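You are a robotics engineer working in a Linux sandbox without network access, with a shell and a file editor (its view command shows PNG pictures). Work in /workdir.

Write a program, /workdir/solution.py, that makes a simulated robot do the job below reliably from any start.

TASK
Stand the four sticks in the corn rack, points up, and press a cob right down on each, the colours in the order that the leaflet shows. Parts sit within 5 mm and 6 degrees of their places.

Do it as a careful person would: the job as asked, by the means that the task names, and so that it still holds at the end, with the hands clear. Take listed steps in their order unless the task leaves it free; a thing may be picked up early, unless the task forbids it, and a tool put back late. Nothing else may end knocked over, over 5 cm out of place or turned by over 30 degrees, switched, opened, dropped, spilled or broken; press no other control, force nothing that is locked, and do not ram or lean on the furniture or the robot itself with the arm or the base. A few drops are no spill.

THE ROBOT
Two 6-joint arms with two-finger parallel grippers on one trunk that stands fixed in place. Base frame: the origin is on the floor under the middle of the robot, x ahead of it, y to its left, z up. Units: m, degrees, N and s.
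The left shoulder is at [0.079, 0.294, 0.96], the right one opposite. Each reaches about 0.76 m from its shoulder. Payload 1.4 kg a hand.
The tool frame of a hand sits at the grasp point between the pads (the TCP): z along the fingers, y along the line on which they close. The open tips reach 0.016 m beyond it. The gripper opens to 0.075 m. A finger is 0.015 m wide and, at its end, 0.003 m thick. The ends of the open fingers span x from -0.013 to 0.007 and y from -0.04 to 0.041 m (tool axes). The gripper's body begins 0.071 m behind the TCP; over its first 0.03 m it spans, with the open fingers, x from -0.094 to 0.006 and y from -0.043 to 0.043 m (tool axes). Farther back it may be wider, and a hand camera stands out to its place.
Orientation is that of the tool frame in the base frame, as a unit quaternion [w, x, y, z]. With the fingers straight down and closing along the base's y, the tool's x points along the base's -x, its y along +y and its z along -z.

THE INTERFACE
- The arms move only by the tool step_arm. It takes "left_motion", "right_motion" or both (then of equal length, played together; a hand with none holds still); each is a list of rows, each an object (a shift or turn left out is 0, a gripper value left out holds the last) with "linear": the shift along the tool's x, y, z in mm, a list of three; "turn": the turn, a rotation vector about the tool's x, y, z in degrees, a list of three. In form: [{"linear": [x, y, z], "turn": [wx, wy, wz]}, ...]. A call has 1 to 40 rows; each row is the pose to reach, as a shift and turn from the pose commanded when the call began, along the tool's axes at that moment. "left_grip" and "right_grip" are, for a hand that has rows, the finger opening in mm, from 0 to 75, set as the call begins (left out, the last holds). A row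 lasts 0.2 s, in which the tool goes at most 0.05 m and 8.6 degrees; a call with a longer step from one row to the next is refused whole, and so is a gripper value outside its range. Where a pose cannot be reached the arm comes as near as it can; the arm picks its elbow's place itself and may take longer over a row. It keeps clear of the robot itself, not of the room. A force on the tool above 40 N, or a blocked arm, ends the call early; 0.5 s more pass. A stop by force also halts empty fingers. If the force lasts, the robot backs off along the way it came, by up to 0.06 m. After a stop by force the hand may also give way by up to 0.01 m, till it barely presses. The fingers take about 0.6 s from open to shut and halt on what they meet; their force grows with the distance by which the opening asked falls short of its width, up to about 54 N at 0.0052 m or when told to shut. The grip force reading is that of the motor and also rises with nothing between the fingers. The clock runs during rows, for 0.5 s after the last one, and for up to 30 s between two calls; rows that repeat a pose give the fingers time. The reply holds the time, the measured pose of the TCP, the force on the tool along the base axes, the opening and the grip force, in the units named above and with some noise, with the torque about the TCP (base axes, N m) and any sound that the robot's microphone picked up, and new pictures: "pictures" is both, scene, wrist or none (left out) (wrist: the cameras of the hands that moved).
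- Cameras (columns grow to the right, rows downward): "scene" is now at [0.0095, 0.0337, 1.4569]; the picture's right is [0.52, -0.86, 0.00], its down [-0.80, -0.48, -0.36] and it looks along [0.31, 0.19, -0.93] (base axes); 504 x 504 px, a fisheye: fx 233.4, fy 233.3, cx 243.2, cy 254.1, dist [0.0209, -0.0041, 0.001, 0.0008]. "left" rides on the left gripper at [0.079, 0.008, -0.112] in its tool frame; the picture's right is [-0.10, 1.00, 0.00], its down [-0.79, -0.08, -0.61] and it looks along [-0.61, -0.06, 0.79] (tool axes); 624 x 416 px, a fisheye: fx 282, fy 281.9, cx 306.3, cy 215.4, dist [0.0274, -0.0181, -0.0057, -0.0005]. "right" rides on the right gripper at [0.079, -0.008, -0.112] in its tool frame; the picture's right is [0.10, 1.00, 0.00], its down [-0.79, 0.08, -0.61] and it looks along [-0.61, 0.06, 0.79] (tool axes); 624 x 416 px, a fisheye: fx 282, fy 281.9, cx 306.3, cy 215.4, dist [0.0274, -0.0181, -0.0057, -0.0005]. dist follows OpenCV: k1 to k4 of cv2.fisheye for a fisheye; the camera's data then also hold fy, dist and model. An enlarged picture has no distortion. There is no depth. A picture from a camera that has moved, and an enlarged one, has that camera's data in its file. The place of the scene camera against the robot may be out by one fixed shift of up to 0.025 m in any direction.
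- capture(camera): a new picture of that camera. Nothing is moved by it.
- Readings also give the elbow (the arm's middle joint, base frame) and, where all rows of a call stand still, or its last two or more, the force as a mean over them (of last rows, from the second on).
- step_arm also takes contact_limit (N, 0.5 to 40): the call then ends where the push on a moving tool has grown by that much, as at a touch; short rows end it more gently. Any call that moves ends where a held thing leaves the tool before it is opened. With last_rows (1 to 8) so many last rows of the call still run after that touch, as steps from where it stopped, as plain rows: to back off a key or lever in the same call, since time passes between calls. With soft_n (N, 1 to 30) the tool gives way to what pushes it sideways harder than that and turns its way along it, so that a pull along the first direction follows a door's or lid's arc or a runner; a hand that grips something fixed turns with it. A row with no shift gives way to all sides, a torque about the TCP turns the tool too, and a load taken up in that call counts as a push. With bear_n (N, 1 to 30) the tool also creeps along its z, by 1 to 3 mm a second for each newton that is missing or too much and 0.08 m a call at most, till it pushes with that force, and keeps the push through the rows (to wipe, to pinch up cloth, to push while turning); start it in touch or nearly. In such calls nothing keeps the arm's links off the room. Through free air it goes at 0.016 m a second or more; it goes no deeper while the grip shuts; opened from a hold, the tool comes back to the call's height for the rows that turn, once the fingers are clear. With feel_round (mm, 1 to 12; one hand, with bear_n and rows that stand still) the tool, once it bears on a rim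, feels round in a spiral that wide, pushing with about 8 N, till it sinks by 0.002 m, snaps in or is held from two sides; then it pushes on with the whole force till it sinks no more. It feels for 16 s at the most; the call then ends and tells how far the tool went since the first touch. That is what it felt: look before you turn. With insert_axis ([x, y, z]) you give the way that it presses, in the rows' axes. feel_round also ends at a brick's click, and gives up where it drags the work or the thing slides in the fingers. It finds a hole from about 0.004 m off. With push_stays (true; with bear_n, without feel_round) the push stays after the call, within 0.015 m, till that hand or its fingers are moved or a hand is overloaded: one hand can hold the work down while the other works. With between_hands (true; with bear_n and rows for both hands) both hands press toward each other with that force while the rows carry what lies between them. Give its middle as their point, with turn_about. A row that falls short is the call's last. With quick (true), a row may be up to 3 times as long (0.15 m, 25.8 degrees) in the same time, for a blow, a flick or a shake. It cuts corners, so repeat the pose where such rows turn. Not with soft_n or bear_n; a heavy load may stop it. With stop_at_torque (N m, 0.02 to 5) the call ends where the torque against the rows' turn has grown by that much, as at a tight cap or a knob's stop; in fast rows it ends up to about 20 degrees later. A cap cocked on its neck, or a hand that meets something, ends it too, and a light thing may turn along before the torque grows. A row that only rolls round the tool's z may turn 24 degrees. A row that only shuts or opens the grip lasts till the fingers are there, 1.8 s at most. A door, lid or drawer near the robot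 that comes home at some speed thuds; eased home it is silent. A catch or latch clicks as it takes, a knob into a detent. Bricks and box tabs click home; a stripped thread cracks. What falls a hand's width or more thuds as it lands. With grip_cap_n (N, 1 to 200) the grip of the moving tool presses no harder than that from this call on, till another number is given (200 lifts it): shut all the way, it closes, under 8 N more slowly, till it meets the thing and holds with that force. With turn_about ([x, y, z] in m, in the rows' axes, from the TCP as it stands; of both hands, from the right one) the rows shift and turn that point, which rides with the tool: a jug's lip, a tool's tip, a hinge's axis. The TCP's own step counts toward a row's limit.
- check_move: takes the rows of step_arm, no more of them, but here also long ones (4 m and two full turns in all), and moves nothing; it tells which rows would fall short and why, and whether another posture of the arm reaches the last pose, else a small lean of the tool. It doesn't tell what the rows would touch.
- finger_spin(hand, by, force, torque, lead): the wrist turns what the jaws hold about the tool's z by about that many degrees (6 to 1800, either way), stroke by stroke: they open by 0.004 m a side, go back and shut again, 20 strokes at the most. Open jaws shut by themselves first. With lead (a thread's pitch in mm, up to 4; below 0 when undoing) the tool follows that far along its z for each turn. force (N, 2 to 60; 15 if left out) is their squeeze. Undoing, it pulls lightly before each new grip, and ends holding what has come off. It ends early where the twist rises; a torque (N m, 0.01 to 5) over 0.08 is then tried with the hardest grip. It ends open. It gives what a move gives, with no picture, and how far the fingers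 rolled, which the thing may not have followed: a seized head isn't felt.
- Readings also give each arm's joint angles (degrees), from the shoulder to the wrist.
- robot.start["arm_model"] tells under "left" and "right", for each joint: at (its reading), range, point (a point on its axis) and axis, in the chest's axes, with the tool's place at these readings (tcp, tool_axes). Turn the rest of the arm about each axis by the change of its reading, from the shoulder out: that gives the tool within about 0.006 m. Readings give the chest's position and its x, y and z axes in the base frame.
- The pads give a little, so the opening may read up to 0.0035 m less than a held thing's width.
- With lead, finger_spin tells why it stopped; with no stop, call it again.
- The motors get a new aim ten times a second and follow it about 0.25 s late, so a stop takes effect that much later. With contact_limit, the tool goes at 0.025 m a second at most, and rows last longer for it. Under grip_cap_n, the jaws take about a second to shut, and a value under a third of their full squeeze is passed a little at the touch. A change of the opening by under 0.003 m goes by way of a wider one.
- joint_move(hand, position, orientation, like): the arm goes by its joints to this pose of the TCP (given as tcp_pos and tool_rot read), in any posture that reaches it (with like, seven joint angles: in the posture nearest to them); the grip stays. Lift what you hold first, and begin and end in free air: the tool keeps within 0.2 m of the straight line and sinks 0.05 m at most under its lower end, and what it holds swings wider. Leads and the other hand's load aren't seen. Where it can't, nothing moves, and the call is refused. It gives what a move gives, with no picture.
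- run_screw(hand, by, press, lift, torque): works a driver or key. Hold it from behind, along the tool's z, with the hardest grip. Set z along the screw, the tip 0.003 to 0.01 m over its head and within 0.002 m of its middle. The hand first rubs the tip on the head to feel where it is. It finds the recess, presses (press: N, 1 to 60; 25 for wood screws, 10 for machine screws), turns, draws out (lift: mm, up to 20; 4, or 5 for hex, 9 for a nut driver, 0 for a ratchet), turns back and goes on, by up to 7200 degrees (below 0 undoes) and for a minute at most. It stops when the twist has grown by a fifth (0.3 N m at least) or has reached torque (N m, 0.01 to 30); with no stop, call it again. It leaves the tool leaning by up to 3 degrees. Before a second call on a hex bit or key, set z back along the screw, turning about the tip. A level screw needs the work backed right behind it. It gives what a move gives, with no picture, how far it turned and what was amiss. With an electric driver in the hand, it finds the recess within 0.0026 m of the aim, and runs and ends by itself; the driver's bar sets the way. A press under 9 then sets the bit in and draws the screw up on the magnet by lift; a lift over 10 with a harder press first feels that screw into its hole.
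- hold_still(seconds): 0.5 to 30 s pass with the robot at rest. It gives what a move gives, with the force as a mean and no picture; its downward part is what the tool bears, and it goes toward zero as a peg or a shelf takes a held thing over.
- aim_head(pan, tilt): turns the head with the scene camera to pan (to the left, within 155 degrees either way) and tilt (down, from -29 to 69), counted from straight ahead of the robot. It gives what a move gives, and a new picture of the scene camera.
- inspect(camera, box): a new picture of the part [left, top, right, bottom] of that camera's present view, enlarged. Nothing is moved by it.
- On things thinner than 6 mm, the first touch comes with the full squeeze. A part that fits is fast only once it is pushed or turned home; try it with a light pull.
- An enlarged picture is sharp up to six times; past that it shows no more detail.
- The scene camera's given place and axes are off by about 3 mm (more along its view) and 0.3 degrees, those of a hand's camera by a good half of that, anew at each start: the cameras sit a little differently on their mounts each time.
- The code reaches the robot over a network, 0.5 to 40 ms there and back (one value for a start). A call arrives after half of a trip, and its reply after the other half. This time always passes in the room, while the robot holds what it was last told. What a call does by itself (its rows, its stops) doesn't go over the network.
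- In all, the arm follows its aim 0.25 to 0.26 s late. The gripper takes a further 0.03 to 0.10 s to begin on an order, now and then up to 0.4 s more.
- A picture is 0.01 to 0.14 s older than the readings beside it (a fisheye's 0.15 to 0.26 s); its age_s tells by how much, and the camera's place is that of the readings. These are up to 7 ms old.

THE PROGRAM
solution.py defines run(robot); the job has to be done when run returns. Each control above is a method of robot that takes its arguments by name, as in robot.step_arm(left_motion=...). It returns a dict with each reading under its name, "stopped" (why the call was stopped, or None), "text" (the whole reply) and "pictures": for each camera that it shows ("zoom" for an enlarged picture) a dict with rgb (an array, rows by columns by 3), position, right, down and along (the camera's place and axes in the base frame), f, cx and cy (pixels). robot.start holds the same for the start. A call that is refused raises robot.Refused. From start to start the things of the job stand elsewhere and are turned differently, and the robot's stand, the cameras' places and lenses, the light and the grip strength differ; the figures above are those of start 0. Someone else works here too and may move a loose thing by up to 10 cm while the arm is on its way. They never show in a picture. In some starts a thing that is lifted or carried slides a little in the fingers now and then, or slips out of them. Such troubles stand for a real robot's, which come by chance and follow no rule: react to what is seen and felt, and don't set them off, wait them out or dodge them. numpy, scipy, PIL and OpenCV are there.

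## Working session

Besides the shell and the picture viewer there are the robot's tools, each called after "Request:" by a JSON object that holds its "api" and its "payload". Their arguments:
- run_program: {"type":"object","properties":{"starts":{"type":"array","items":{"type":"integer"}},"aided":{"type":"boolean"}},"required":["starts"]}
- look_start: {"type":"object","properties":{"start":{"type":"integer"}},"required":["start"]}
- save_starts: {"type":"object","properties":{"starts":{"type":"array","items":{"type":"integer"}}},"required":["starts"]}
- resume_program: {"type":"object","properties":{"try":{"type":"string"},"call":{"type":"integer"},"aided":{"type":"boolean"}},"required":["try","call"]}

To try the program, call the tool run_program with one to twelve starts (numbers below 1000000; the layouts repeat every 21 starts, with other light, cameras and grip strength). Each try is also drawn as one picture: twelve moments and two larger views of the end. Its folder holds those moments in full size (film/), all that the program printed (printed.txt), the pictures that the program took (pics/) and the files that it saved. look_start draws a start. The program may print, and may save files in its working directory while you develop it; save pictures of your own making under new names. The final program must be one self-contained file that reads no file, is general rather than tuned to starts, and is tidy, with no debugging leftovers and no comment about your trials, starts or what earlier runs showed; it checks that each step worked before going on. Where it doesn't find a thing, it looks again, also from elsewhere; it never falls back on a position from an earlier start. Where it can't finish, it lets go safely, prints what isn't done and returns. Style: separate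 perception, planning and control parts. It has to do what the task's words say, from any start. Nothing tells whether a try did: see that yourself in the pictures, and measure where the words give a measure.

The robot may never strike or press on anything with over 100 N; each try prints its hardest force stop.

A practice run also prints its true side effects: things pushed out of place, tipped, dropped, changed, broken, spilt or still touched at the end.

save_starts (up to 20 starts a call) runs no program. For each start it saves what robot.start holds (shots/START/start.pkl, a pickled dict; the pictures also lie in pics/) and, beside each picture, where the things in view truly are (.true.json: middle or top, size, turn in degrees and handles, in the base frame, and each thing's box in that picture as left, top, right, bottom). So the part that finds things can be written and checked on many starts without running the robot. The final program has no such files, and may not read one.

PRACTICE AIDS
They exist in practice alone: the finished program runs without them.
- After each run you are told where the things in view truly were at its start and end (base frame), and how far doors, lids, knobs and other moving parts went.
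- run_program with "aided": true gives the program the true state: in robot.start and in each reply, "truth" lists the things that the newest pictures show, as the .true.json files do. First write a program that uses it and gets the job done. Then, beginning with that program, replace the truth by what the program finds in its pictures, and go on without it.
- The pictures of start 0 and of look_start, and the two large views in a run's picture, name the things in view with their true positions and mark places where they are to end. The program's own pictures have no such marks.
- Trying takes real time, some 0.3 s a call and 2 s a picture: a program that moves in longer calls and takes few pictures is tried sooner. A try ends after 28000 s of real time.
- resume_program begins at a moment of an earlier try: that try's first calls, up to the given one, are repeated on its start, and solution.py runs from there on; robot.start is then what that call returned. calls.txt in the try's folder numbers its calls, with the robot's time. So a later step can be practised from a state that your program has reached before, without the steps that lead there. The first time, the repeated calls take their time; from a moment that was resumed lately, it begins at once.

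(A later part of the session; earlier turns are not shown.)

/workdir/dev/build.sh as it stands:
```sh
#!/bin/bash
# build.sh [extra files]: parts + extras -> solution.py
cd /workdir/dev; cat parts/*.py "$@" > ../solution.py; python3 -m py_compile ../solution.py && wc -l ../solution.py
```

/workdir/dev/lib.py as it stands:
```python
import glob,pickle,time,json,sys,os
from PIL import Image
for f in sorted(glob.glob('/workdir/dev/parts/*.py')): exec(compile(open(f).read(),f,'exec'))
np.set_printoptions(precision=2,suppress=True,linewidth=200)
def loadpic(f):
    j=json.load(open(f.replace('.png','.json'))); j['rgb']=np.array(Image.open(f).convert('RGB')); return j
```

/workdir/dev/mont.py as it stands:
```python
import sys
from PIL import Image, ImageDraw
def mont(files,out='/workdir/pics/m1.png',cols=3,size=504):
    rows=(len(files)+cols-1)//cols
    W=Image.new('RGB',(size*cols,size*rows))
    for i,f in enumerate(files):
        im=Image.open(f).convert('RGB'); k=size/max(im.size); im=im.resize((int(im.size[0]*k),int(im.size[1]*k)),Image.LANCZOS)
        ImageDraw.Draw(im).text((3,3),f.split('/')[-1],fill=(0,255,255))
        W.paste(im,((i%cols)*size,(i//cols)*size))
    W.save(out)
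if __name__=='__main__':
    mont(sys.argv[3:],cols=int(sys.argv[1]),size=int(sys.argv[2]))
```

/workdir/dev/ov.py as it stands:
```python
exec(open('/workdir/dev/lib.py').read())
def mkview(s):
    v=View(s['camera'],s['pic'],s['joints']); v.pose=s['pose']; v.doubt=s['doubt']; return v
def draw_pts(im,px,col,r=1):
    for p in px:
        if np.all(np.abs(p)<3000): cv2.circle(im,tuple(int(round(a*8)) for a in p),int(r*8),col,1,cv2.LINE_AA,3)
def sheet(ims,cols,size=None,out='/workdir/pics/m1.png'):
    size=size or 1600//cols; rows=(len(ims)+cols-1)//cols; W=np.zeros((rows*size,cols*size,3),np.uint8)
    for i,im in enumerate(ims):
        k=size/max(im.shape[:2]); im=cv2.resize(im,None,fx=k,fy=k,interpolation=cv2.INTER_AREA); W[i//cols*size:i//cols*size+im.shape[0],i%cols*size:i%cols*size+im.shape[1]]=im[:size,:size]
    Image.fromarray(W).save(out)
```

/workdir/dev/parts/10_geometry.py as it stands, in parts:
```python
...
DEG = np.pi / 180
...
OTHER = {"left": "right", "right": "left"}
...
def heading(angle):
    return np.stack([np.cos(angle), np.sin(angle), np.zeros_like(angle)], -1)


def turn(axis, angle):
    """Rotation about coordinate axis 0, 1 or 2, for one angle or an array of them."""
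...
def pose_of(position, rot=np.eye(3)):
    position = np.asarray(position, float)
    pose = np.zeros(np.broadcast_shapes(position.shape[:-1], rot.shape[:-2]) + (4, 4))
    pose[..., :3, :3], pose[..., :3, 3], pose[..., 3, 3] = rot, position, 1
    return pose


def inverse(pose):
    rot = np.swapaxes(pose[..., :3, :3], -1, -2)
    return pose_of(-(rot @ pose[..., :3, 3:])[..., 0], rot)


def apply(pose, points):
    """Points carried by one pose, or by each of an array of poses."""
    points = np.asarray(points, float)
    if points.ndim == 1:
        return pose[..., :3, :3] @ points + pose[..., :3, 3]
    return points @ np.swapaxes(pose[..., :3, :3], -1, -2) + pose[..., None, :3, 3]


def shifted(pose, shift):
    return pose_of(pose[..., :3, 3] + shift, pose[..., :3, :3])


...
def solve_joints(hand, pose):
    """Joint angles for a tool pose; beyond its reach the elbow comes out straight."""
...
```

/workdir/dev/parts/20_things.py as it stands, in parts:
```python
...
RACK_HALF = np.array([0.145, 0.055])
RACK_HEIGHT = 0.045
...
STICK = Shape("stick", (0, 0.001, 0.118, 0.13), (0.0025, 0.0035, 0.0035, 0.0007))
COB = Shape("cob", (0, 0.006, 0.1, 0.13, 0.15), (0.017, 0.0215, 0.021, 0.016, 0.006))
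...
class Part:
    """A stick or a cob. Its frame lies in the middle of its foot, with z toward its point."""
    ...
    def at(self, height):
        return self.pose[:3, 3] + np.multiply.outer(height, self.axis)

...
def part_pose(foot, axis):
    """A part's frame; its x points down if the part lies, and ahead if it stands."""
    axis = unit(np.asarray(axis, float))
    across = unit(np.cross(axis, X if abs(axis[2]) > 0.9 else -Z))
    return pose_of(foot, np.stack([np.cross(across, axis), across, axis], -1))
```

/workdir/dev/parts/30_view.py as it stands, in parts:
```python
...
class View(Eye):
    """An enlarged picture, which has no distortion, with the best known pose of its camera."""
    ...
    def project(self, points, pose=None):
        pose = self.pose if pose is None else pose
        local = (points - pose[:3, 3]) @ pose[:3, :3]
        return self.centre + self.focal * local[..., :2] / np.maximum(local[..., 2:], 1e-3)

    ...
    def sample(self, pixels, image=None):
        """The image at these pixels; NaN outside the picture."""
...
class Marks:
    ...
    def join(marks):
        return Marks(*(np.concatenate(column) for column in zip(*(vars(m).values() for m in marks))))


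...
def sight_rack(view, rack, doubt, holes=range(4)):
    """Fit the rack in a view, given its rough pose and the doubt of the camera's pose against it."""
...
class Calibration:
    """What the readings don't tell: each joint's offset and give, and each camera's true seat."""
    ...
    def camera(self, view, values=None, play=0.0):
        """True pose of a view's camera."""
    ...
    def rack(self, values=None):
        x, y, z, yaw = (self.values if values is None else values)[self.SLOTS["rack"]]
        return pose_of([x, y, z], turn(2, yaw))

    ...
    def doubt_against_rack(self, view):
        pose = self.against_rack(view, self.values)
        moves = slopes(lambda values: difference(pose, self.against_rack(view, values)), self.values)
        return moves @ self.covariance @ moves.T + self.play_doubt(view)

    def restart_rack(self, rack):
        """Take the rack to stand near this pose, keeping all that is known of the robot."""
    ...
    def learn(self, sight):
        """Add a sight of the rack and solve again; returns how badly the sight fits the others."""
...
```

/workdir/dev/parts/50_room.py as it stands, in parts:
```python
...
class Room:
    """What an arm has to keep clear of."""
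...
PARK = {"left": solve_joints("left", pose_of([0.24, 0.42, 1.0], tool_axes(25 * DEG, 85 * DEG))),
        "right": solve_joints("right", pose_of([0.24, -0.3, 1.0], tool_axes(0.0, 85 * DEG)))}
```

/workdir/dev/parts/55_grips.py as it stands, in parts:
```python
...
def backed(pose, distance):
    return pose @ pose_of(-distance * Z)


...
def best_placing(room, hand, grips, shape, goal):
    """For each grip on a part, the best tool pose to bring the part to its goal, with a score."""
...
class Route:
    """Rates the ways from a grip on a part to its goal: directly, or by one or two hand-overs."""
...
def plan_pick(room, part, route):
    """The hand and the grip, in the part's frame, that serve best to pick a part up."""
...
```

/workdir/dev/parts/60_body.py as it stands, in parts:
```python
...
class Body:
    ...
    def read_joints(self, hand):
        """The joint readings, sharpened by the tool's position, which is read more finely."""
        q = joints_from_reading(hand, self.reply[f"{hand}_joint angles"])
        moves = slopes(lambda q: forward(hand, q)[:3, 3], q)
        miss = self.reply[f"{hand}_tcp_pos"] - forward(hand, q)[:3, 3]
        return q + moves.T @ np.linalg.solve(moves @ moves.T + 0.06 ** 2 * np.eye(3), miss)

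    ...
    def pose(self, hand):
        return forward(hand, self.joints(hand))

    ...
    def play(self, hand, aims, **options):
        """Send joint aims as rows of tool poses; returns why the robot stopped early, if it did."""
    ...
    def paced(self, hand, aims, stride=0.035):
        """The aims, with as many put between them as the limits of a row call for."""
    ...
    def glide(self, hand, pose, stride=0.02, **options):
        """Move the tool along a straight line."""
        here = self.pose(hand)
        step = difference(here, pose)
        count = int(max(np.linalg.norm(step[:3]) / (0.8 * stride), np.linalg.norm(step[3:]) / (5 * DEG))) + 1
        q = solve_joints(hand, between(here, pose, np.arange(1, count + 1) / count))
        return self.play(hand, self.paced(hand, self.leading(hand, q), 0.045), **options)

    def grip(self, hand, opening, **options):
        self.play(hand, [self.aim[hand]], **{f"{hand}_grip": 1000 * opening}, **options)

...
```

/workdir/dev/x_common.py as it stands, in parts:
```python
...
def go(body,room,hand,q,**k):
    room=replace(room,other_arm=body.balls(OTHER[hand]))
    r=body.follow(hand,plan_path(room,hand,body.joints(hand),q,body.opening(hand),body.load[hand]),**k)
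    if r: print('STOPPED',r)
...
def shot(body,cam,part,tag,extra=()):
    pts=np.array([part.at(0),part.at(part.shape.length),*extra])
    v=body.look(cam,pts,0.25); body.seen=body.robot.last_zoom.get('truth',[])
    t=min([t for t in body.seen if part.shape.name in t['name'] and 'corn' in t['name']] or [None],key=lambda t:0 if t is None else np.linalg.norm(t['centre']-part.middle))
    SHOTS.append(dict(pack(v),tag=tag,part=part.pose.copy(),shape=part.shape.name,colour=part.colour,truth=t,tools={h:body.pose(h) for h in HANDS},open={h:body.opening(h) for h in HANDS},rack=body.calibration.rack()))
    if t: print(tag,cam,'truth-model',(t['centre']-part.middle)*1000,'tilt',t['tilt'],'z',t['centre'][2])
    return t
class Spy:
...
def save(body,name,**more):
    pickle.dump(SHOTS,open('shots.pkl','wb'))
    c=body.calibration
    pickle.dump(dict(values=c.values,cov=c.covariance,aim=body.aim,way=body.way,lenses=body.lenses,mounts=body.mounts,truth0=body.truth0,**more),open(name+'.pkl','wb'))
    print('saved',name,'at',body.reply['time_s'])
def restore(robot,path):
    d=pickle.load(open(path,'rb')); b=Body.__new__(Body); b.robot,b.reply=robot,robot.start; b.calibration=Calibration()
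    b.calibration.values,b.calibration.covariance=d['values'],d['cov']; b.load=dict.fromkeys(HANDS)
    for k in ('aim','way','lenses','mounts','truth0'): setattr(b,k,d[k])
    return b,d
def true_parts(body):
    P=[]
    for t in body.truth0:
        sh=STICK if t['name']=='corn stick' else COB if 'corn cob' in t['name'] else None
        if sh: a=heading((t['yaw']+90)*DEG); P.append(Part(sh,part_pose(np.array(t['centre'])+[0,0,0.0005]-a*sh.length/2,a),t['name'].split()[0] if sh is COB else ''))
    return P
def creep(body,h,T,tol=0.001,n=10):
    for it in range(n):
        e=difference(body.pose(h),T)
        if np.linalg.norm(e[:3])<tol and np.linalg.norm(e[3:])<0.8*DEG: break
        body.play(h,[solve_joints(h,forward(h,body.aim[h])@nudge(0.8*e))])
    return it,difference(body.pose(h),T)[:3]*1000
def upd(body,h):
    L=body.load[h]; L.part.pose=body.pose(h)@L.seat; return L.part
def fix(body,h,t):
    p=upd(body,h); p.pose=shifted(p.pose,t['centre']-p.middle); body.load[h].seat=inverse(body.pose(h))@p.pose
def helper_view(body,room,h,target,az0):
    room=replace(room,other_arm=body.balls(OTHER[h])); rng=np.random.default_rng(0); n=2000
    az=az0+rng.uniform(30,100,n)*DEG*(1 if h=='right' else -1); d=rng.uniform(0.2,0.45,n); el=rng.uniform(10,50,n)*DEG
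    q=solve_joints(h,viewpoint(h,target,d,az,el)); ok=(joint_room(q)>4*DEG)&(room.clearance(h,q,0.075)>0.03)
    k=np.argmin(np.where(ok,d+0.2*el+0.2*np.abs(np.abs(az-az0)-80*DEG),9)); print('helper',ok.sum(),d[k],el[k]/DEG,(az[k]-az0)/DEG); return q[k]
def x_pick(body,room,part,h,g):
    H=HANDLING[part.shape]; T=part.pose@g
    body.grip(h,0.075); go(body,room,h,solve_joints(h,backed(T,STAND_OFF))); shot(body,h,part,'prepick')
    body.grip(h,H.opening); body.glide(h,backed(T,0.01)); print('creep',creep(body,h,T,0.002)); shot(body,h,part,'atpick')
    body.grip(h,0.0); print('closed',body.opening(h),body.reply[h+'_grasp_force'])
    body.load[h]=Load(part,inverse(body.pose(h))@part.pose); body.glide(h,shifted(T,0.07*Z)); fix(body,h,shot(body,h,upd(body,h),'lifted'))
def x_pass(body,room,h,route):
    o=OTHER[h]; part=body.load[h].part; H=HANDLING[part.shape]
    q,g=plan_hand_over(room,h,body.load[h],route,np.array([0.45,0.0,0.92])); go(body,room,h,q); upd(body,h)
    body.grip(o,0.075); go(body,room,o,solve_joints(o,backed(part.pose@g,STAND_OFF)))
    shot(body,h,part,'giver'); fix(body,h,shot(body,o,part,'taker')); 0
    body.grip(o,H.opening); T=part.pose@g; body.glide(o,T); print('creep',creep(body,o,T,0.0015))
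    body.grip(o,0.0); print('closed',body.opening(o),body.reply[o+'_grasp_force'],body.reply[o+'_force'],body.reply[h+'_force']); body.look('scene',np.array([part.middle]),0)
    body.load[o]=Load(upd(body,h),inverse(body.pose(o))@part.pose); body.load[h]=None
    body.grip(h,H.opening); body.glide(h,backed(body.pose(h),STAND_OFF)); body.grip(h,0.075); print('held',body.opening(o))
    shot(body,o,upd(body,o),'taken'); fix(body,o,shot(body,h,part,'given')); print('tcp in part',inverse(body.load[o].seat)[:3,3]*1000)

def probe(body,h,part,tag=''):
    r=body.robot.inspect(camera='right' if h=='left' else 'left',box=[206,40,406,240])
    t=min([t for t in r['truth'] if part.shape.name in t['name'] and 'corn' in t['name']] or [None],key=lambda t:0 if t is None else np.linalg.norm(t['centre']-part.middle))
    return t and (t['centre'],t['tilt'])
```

```bash
cd /workdir/dev; head -20 ../runs/014_start7/printed.txt | cut -c1-150; grep -n "136.6\|136.5" ../runs/014_start7/calls.txt; cat > x8.py <<'E'
def run(robot):
    robot=Spy(robot); body,d=restore(robot,'/workdir/runs/014_start7/stands.pkl'); rack=body.calibration.rack()
    room=Room(sides=(-0.42,0.55),boxes=((rack@pose_of([0,0,RACK_HEIGHT/2]),np.r_[RACK_HALF,RACK_HEIGHT/2]),(pose_of(rack[:3,3]+[0.18,-0.25,0.13]),np.array([0.1,0.27,0.15]))))
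    hole=np.array([0.571,0.229,0.785]); stick=Part(STICK,part_pose(hole-0.038*Z,Z))
    parts=true_parts(body); part=[p for p in parts if p.colour=='yellow'][0]; others=[p for p in parts if p is not part and p.shape is COB]
    proom=replace(room,parts=others); room.parts=others+[stick]
    goal=part_pose(hole+0.03*Z,Z); route=Route(proom,COB,goal)
    go(body,room,'right',PARK['right'])
    h,g=plan_pick(room,part,route); print(h,g[2,3],np.arcsin(-g[2,2])/DEG); x_pick(body,room,part,h,g); o=OTHER[h]
    print(body.robot.hold_still(seconds=1)[h+'_force'],'tcp in part',inverse(body.load[h].seat)[:3,3]*1000)
    place=lambda:best_placing(proom,h,inverse(body.load[h].seat)[None],COB,goal)[0][0]
    T=place(); go(body,room,h,solve_joints(h,shifted(T,0.09*Z)))
    go(body,room,o,helper_view(body,room,o,hole+0.1*Z,np.arctan2(T[1,2],T[0,2])))
    print(creep(body,h,shifted(T,0.072*Z))); shot(body,h,upd(body,h),'hover',[hole]); fix(body,h,shot(body,o,part,'hover',[hole]))
    save(body,'hover',seat=body.load[h].seat,h=h); T=place()
    for z in [0.068,0.062,0.056,0.05,0.044,0.038,0.03,0.02,0.01,0,-0.01,-0.02]:
        c=creep(body,h,shifted(T,z*Z),0.0015,6 if z>0.062 else 3)
        print('%.3f'%(z+0.03),'model',(upd(body,h).at(0)-hole)*1000,'F',body.reply[h+'_force'],((body.aim[h]-body.read_joints(h))/DEG)[1:4],probe(body,h,part))
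        if body.reply[h+'_force'][2]>25 or body.reply['stopped']: break
    shot(body,h,part,'pressed'); shot(body,o,part,'pressed')
    body.aim_=body.aim[h]; body.play(h,body.paced(h,[body.read_joints(h)])); body.grip(h,0.075); body.glide(h,backed(body.pose(h),0.06)); print(probe(body,h,part)); shot(body,h,part,'stands',[hole]); shot(body,o,part,'stands',[hole])
    save(body,'stands')
E
./build.sh x_common.py x8.py
```

```text
rack [580.42 124.08 739.57] -84.38540773799909 [0.582, 0.124, 0.762]
prepick right truth-model [ 0.  -0.  -0.5] tilt 90 z 0.759
creep (2, array([0.7 , 0.57, 1.  ]))
atpick right truth-model [ 0.  -0.  -0.5] tilt 90 z 0.759
closed 0.0056 53.1
lifted right truth-model [-0.02  0.59 -0.69] tilt 90 z 0.827
giver right truth-model [ 1.57 -2.91 -4.18] tilt 42 z 0.894
taker left truth-model [ 1.57 -2.91 -4.18] tilt 42 z 0.894
creep (1, array([ 0.87, -0.1 , -0.39]))
closed 0.0056 53.1 [-3.7, 1.1, 0.2] [1.4, 1.4, -1.5]
held 0.0055
taken left truth-model [ 0.67  0.21 -0.24] tilt 43 z 0.892
given right truth-model [ 0.67  0.21 -0.24] tilt 43 z 0.892
tcp in part [-4.36 -1.02 99.12]
helper 570 0.2424488681458179 11.637303668994905 83.39676868984506
(4, array([-0.44, -0.32,  0.15]))
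hover left truth-model [ 1.21 -8.   -1.31] tilt 1 z 0.858
hover right truth-model [ 1.21 -8.   -1.31] tilt 1 z 0.858
hover scene truth-model [0. 0. 0.] tilt 1 z 0.858
saved hover at 136.6
86:86 136.6 s hold_still
87:87 136.6 s inspect
1176 ../solution.py
```

Request:
{"api": "resume_program", "payload": {"try": "runs/014_start7", "call": 133, "aided": true}}

```text
start 7: the program ran to its end; ended at 231 s after 76 calls; force stops 0; side effects: none; picture: runs/015_start7/film.png
truly, at the start (base frame, m): corn rack middle [0.582, 0.124, 0.762], turned -84.0 degrees; corn stick middle [0.408, -0.084, 0.759], turned -72.0 degrees; corn stick middle [0.419, -0.116, 0.759], turned -72.0 degrees; corn stick middle [0.429, -0.149, 0.759], turned -72.0 degrees; corn stick middle [0.439, -0.181, 0.759], turned -72.0 degrees; yellow corn cob middle [0.396, 0.182, 0.765], turned -89.0 degrees; purple corn cob middle [0.394, 0.336, 0.765], turned -89.0 degrees; white corn cob middle [0.397, 0.105, 0.765], turned -89.0 degrees; red corn cob middle [0.395, 0.259, 0.765], turned -89.0 degrees; cob tray middle [0.395, 0.221, 0.747], turned -89.0 degrees; stick rest middle [0.421, -0.133, 0.748], turned -72.0 degrees
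truly, at the end (base frame, m): corn rack middle [0.583, 0.124, 0.762], turned -85.0 degrees; corn stick middle [0.574, 0.231, 0.812], turned -8.0 degrees; corn stick middle [0.419, -0.116, 0.759], turned -72.0 degrees; corn stick middle [0.429, -0.149, 0.759], turned -72.0 degrees; corn stick middle [0.439, -0.181, 0.759], turned -72.0 degrees; yellow corn cob middle [0.577, 0.235, 0.912], turned -72.0 degrees; purple corn cob middle [0.394, 0.336, 0.765], turned -89.0 degrees; white corn cob middle [0.397, 0.105, 0.765], turned -89.0 degrees; red corn cob middle [0.395, 0.259, 0.765], turned -89.0 degrees; cob tray middle [0.395, 0.221, 0.747], turned -89.0 degrees; stick rest middle [0.421, -0.133, 0.748], turned -72.0 degrees; corn leaflet middle [0.809, -0.171, 0.873], turned -91.0 degrees
left 0.075 -0.0
prepick left truth-model [ 0.   0.  -0.5] tilt 90 z 0.765
creep (1, array([-0.47,  0.18,  1.01]))
atpick left truth-model [ 0.   0.  -0.5] tilt 90 z 0.765
closed 0.0435 53.3
lifted left truth-model [ 0.87 -1.59 -2.28] tilt 90 z 0.829
[0.2, -0.4, -3.3] tcp in part [-3.1   1.06 73.69]
helper 182 0.29882897982988044 11.174657534268917 61.59707145374753
(2, array([ 0.06, -0.77,  0.1 ]))
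hover left truth-model [ 0.41 -0.67 -7.05] tilt 1 z 0.955
hover right truth-model [ 0.41 -0.67 -7.05] tilt 1 z 0.955
saved hover at 200.4
0.098 model [ 0.16  0.53 97.17] F [1.7, -1.8, -3.5] [-1.31 -0.39 -2.61] ([0.571, 0.228, 0.956], 0)
0.092 model [ 1.67 -1.06 96.97] F [-2.9, 0.2, -0.7] [ 0.36 -0.62 -1.99] ([0.571, 0.226, 0.957], 1)
0.086 model [-0.46 -0.3  85.56] F [-1.4, 1.1, 1.2] [ 0.32 -0.66 -2.59] ([0.57, 0.227, 0.946], 1)
0.080 model [ 0.97  0.13 79.26] F [0.6, 0.2, 1.2] [ 0.35 -0.46 -3.52] ([0.571, 0.227, 0.939], 1)
0.074 model [ 1.2   0.23 74.8 ] F [0.6, -0.5, -0.8] [ 0.21 -0.23 -3.24] ([0.571, 0.227, 0.935], 0)
0.068 model [ 0.55  0.33 68.85] F [0.4, 0.6, 0.4] [ 0.16 -0.32 -2.79] ([0.57, 0.227, 0.929], 0)
0.060 model [-0.67  0.15 61.11] F [0.5, 0.3, 0.7] [ 0.42 -0.42 -3.41] ([0.57, 0.227, 0.922], 1)
0.050 model [ 2.2  -1.58 52.34] F [-0.2, -0.2, 1.1] [-0.2  -0.43 -0.76] ([0.571, 0.227, 0.913], 1)
0.040 model [ 3.8  -0.9  49.21] F [-3.6, 0.8, 5.6] [ 1.66 -0.03  0.82] ([0.572, 0.228, 0.912], 1)
0.030 model [ 7.49 -0.34 47.18] F [-4.5, 1.3, 10.5] [3.03 0.46 8.17] ([0.573, 0.23, 0.911], 1)
0.020 model [11.41  0.76 42.48] F [-3.6, 2.3, 16.5] [ 5.3   2.3  14.97] ([0.575, 0.233, 0.911], 2)
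  stopped: stopped in row 1 (left hand): the arm was blocked; the commanded pose is now the measured one
0.010 model [17.09  3.05 46.24] F [-4.8, 4.4, 13.1] [2.86 1.66 6.64] ([0.577, 0.235, 0.911], 3)
pressed left truth-model [-2.79  2.01  5.22] tilt 3 z 0.911
pressed right truth-model [-2.79  2.01  5.22] tilt 3 z 0.911
([0.577, 0.235, 0.912], 3)
stands left truth-model [-2.79  2.01  6.22] tilt 3 z 0.912
stands right truth-model [-2.79  2.01  6.22] tilt 3 z 0.912
saved stands at 230.6
```

```bash
cd /workdir/dev; python3 mont.py 3 500 $(ls ../runs/015_start7/pics/*zoom.png | head -5) $(ls ../runs/015_start7/pics/*zoom.png | tail -1); ls ../runs/015_start7 ../runs/015_start7/film
```

```text
../runs/015_start7:
calls.txt
film
film.png
hover.pkl
pics
printed.txt
shots.pkl
solution.py
stands.pkl

../runs/015_start7/film:
00_0s.png
01_16s.png
02_37s.png
03_52s.png
04_69s.png
05_87s.png
06_105s.png
07_131s.png
08_155s.png
09_175s.png
10_207s.png
11_231s.png
```

View /workdir/pics/m1.png

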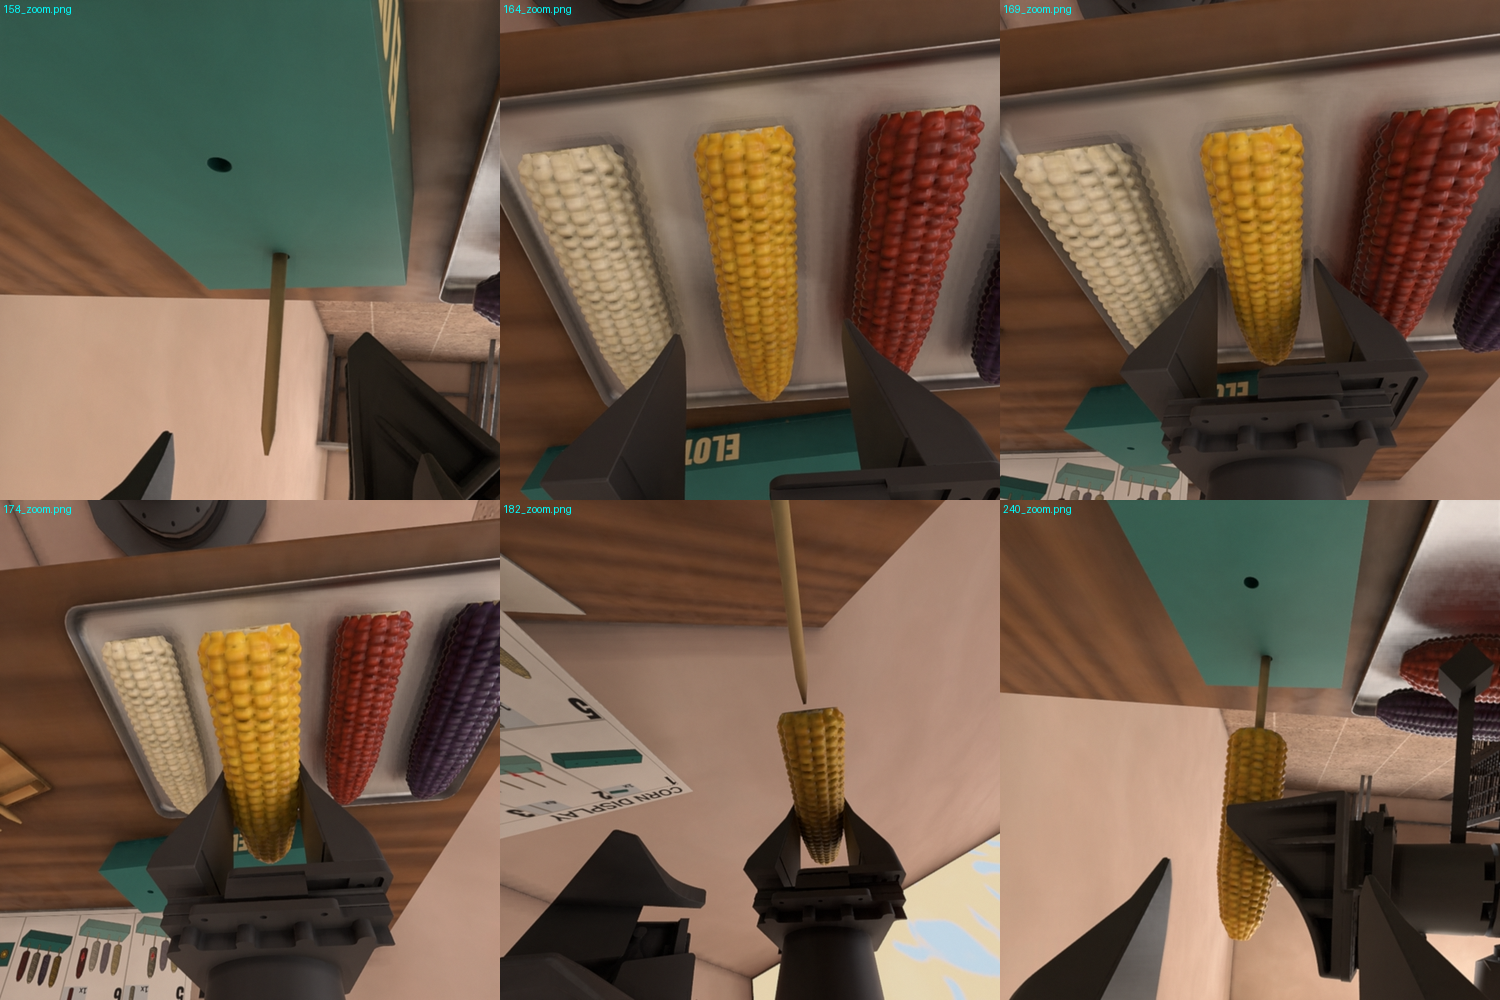

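View /workdir/runs/015_start7/film.png

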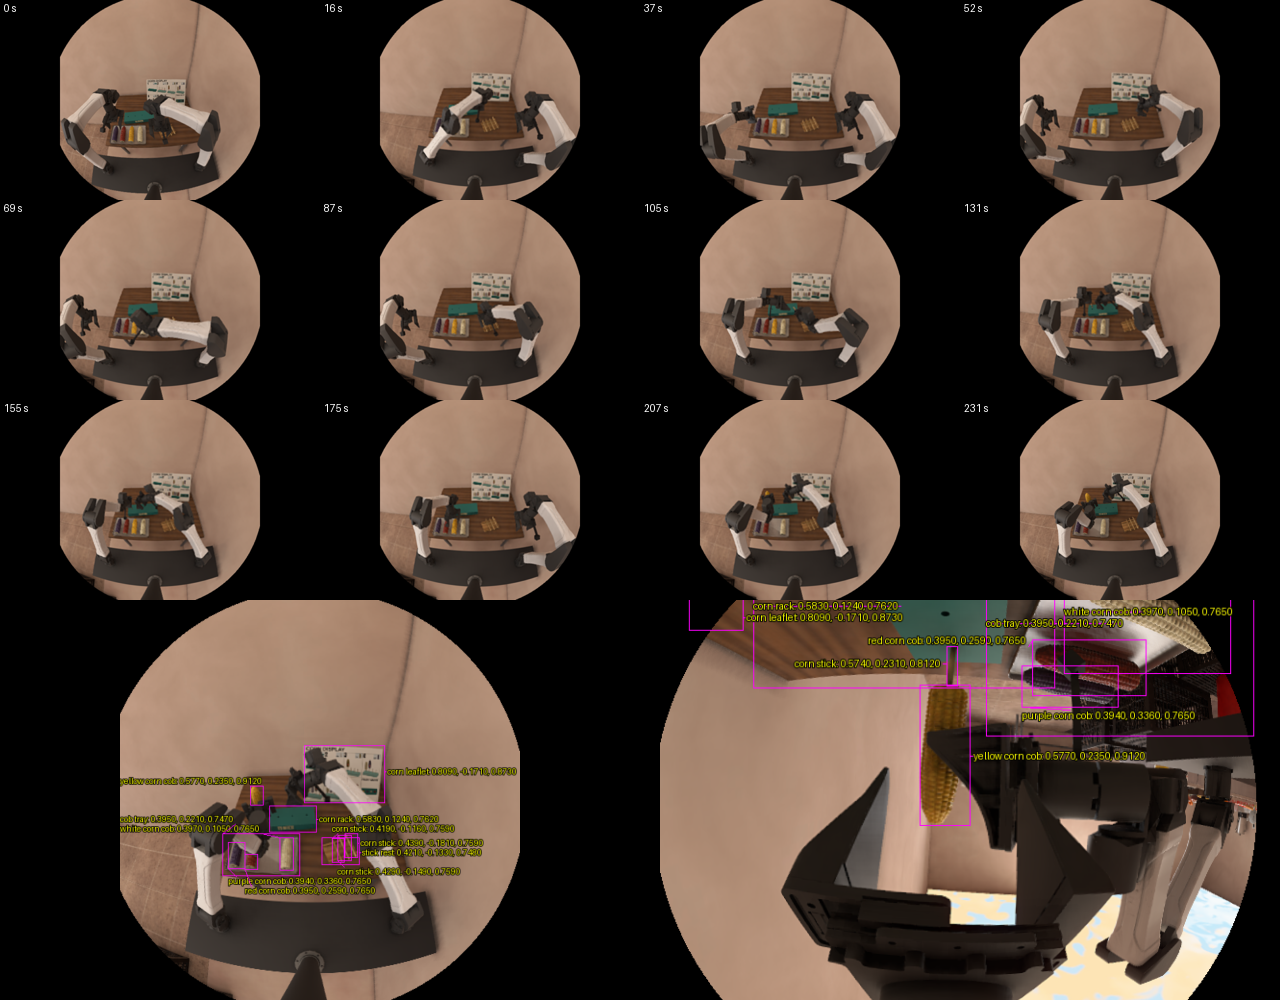

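```bash
cd /workdir/dev; python3 - <<'E'
exec(open('/workdir/dev/ov.py').read())
im=np.array(Image.open('../runs/012_start7/pics/081_zoom.png').convert('RGB'))[0:150,220:504]
Image.fromarray(cv2.resize(im,None,fx=5,fy=5,interpolation=cv2.INTER_CUBIC)).save('/workdir/pics/m1.png')
S=pickle.load(open('../runs/015_start7/shots.pkl','rb'))
for s in S[-4:]: print(s['tag'],s['camera'],s['tools']['left'][:3,3]*1000,solve_joints('left',s['tools']['left'])/DEG,s['open'])
E
```

```text
pressed left [575.54 233.53 910.98] [-18.82  41.5   37.33 -86.03  37.91   1.97] {'left': 0.0434, 'right': 0.0751}
pressed right [575.65 233.63 910.98] [-18.81  41.51  37.3  -86.02  37.93   1.98] {'left': 0.0434, 'right': 0.0751}
stands left [557.77 223.43 900.89] [-21.03  39.99  40.77 -84.94  39.63   1.78] {'left': 0.0749, 'right': 0.0751}
stands right [557.77 223.43 900.98] [-21.03  39.98  40.77 -84.95  39.64   1.78] {'left': 0.0749, 'right': 0.0751}
```

View /workdir/pics/m1.png

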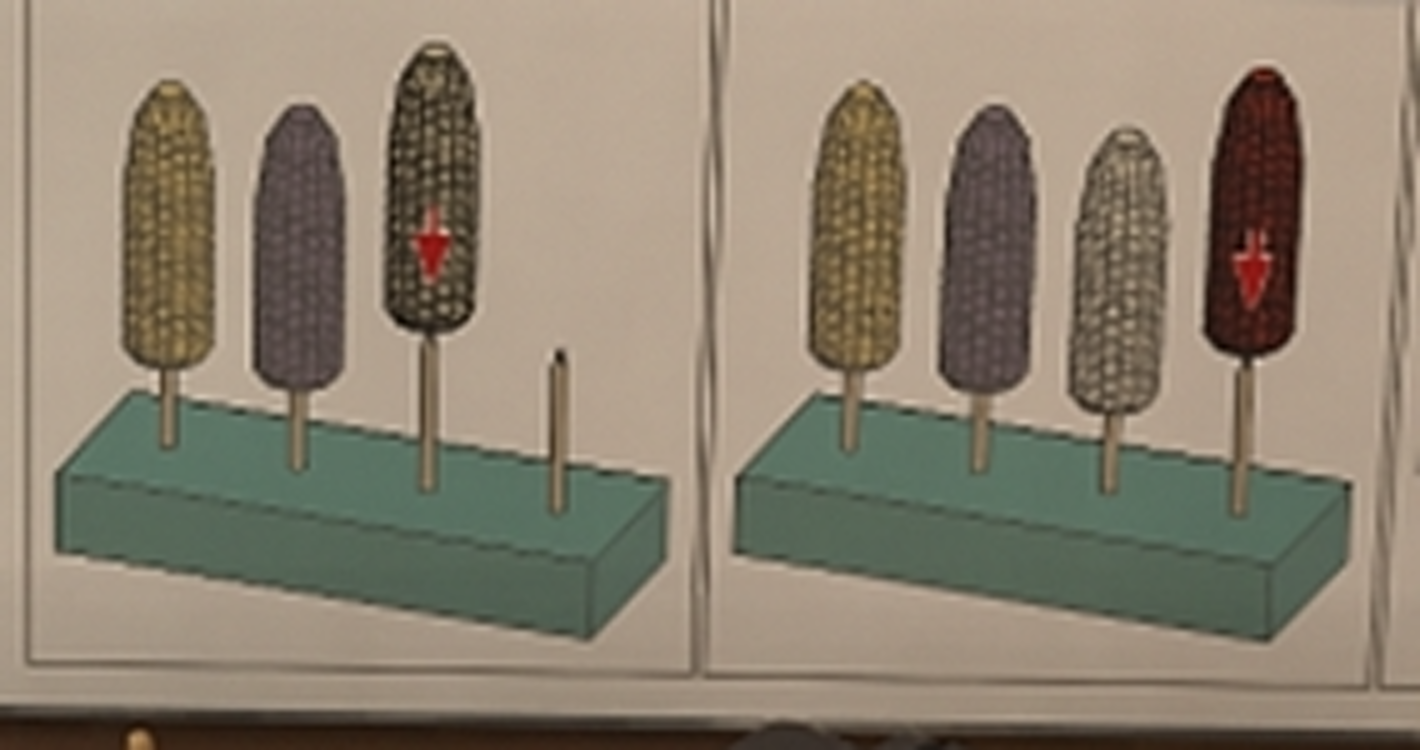

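```bash
cd /workdir/dev; cat > scn.py <<'E'
exec(open('/workdir/dev/ov.py').read())
def tparts(truth):
    P=[]
    for t in truth:
        sh=STICK if t['name']=='corn stick' else COB if 'corn cob' in t['name'] else None
        if sh: a=heading((t['yaw']+90)*DEG); P.append(Part(sh,part_pose(np.array(t['centre'])+[0,0,0.0005]-a*sh.length/2,a),t['name'].split()[0] if sh is COB else ''))
    return P
def scene_log(s):
    log=pickle.load(open(f'/workdir/runs/008_start{s}/log.pkl','rb')); T={}
    for r in log:
        for t in r['truth']: T[(t['name'],tuple(t['centre']))]=t
    T=list(T.values()); V=[View('scene',r['pictures']['zoom'],None) for r in log[1:]]
    t=[t for t in T if 'rack' in t['name']][0]; rack=pose_of([*t['centre'][:2],0.74],turn(2,t['yaw']*DEG))
    cal=Calibration(); cal.restart_rack(rack)
    for k in (42,43,44): cal.prior[k,k]=0.0005**2
    cal.prior[45,45]=(0.4*DEG)**2
    v=V[1]; v.pose=cal.camera(v); cal.learn(sight_rack(v,rack,cal.doubt_against_rack(v)))
    for v in V: v.pose=cal.camera(v); v.doubt=cal.doubt_against_rack(v)
    return V,T,cal
E
python3 - <<'E'
exec(open('/workdir/dev/scn.py').read())
def feat(c): l=np.log(c+10); return np.stack([l[...,0]-l[...,1],l[...,2]-l[...,1],l.mean(-1)],-1)
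def med(v,P): return np.nanmedian(feat(v.sample(v.project(P))).reshape(-1,3),0)
for s in (0,1,2,3,5,9,10,18,20):
    V,T,cal=scene_log(s); v=V[0]; o={}
    for p in tparts(T): o.setdefault(p.colour[:1] or 's',[]).append(med(V[2] if p.colour else V[3],p.at(np.linspace(0.03,0.11,30))))
    r=cal.rack(); o['rack']=[med(v,apply(r,np.c_[np.linspace(-.13,.13,20),np.full(20,0.025),np.full(20,0.045)]))]
    o['tab']=[med(v,r[:3,3]+np.c_[np.linspace(-0.25,0.05,40),np.full(40,-0.47),np.zeros(40)])]
    print(s,' '.join(f'{k}{np.nanmean(a,0)}' for k,a in sorted(o.items())))
print([t for t in T if 'leaf' in t['name'] or 'rest' in t['name']])
for run in ('014','015'):
  for s in pickle.load(open(f'../runs/{run}_start7/shots.pkl','rb')):
    v=mkview(s); print(s['tag'],s['shape'],s['camera'][0],med(v,apply(s['part'],np.outer(np.linspace(0.005,0.04,20),Z))),end='; ')
E
```

```text
0 p[0.32 0.25 3.8 ] r[ 0.97 -0.36  3.86] rack[-0.6  -0.13  4.22] s[ 0.25 -0.43  4.82] tab[ 0.4  -0.38  3.94] w[ 0.14 -0.26  5.02] y[ 0.35 -1.1   4.57]
1 p[0.27 0.14 3.9 ] r[ 0.98 -0.45  3.66] rack[-0.57 -0.18  4.19] s[ 0.26 -0.46  4.79] tab[ 0.42 -0.45  4.  ] w[ 0.15 -0.33  4.91] y[ 0.39 -1.25  4.35]
2 p[0.25 0.23 3.97] r[ 0.95 -0.33  3.8 ] rack[-0.6  -0.1   4.25] s[ 0.26 -0.42  4.79] tab[ 0.38 -0.34  4.09] w[ 0.13 -0.25  5.01] y[ 0.35 -1.14  4.48]
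3 p[0.28 0.24 4.22] r[ 0.8  -0.24  4.44] rack[-0.62 -0.12  4.59] s[ 0.24 -0.42  5.09] tab[ 0.39 -0.39  4.39] w[ 0.11 -0.24  5.3 ] y[ 0.29 -1.01  4.96]
5 p[0.31 0.2  3.8 ] r[ 0.96 -0.4   3.8 ] rack[-0.57 -0.16  4.26] s[ 0.26 -0.44  4.84] tab[ 0.39 -0.4   4.1 ] w[ 0.14 -0.29  5.04] y[ 0.36 -1.11  4.53]
9 p[0.22 0.22 4.25] r[ 0.83 -0.24  4.17] rack[-0.61 -0.1   4.33] s[ 0.26 -0.41  4.84] tab[ 0.39 -0.36  4.13] w[nan nan nan] y[ 0.34 -1.24  4.53]
10 p[0.27 0.18 4.31] r[ 0.87 -0.31  4.27] rack[-0.6  -0.16  4.44] s[ 0.26 -0.44  4.99] tab[ 0.41 -0.4   4.14] w[ 0.15 -0.29  5.15] y[ 0.35 -1.3   4.66]
18 p[0.34 0.22 3.84] r[ 0.93 -0.33  3.96] rack[-0.57 -0.15  4.27] s[ 0.28 -0.43  4.84] tab[ 0.43 -0.41  4.08] w[ 0.15 -0.29  5.04] y[ 0.37 -1.08  4.6 ]
20 p[0.28 0.18 3.94] r[ 1.   -0.4   3.76] rack[-0.59 -0.15  4.23] s[ 0.29 -0.46  4.7 ] tab[ 0.41 -0.42  4.03] w[ 0.15 -0.3   4.96] y[ 0.37 -1.22  4.43]
[{'name': 'stick rest', 'centre': [0.534, -0.11, 0.748], 'size': [0.14, 0.1, 0.016], 'yaw': -110.0, 'tilt': 0, 'foot_top_z': [0.74, 0.756]}]
prepick stick r [ 0.33 -0.46  4.65]; atpick stick r [ 0.26 -0.43  4.99]; lifted stick r [ 0.24 -0.41  5.02]; giver stick r [ 0.29 -0.4   4.63]; taker stick l [ 0.27 -0.39  4.73]; taken stick l [ 0.28 -0.27  4.49]; given stick r [ 0.32 -0.43  4.66]; hover stick l [-0.16 -0.21  4.41]; hover stick r [ 0.21 -0.43  4.44]; hover stick s [ 0.2  -0.4   4.53]; stands stick l [-0.41 -0.12  4.31]; stands stick r [-0.37 -0.14  4.45]; prepick cob l [ 0.34 -1.08  4.65]; atpick cob l [ 0.32 -1.04  4.71]; lifted cob l [ 0.35 -1.21  4.53]; hover cob l [ 0.37 -0.92  4.2 ]; hover cob r [ 0.4  -1.1   4.08]; pressed cob l [ 0.33 -0.93  4.3 ]; pressed cob r [ 0.38 -1.12  4.25]; stands cob l [ 0.29 -0.94  4.2 ]; stands cob r [ 0.38 -1.1   4.18]; <stdin>:3: RuntimeWarning: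 All-NaN slice encountered
<stdin>:9: RuntimeWarning: Mean of empty slice
```

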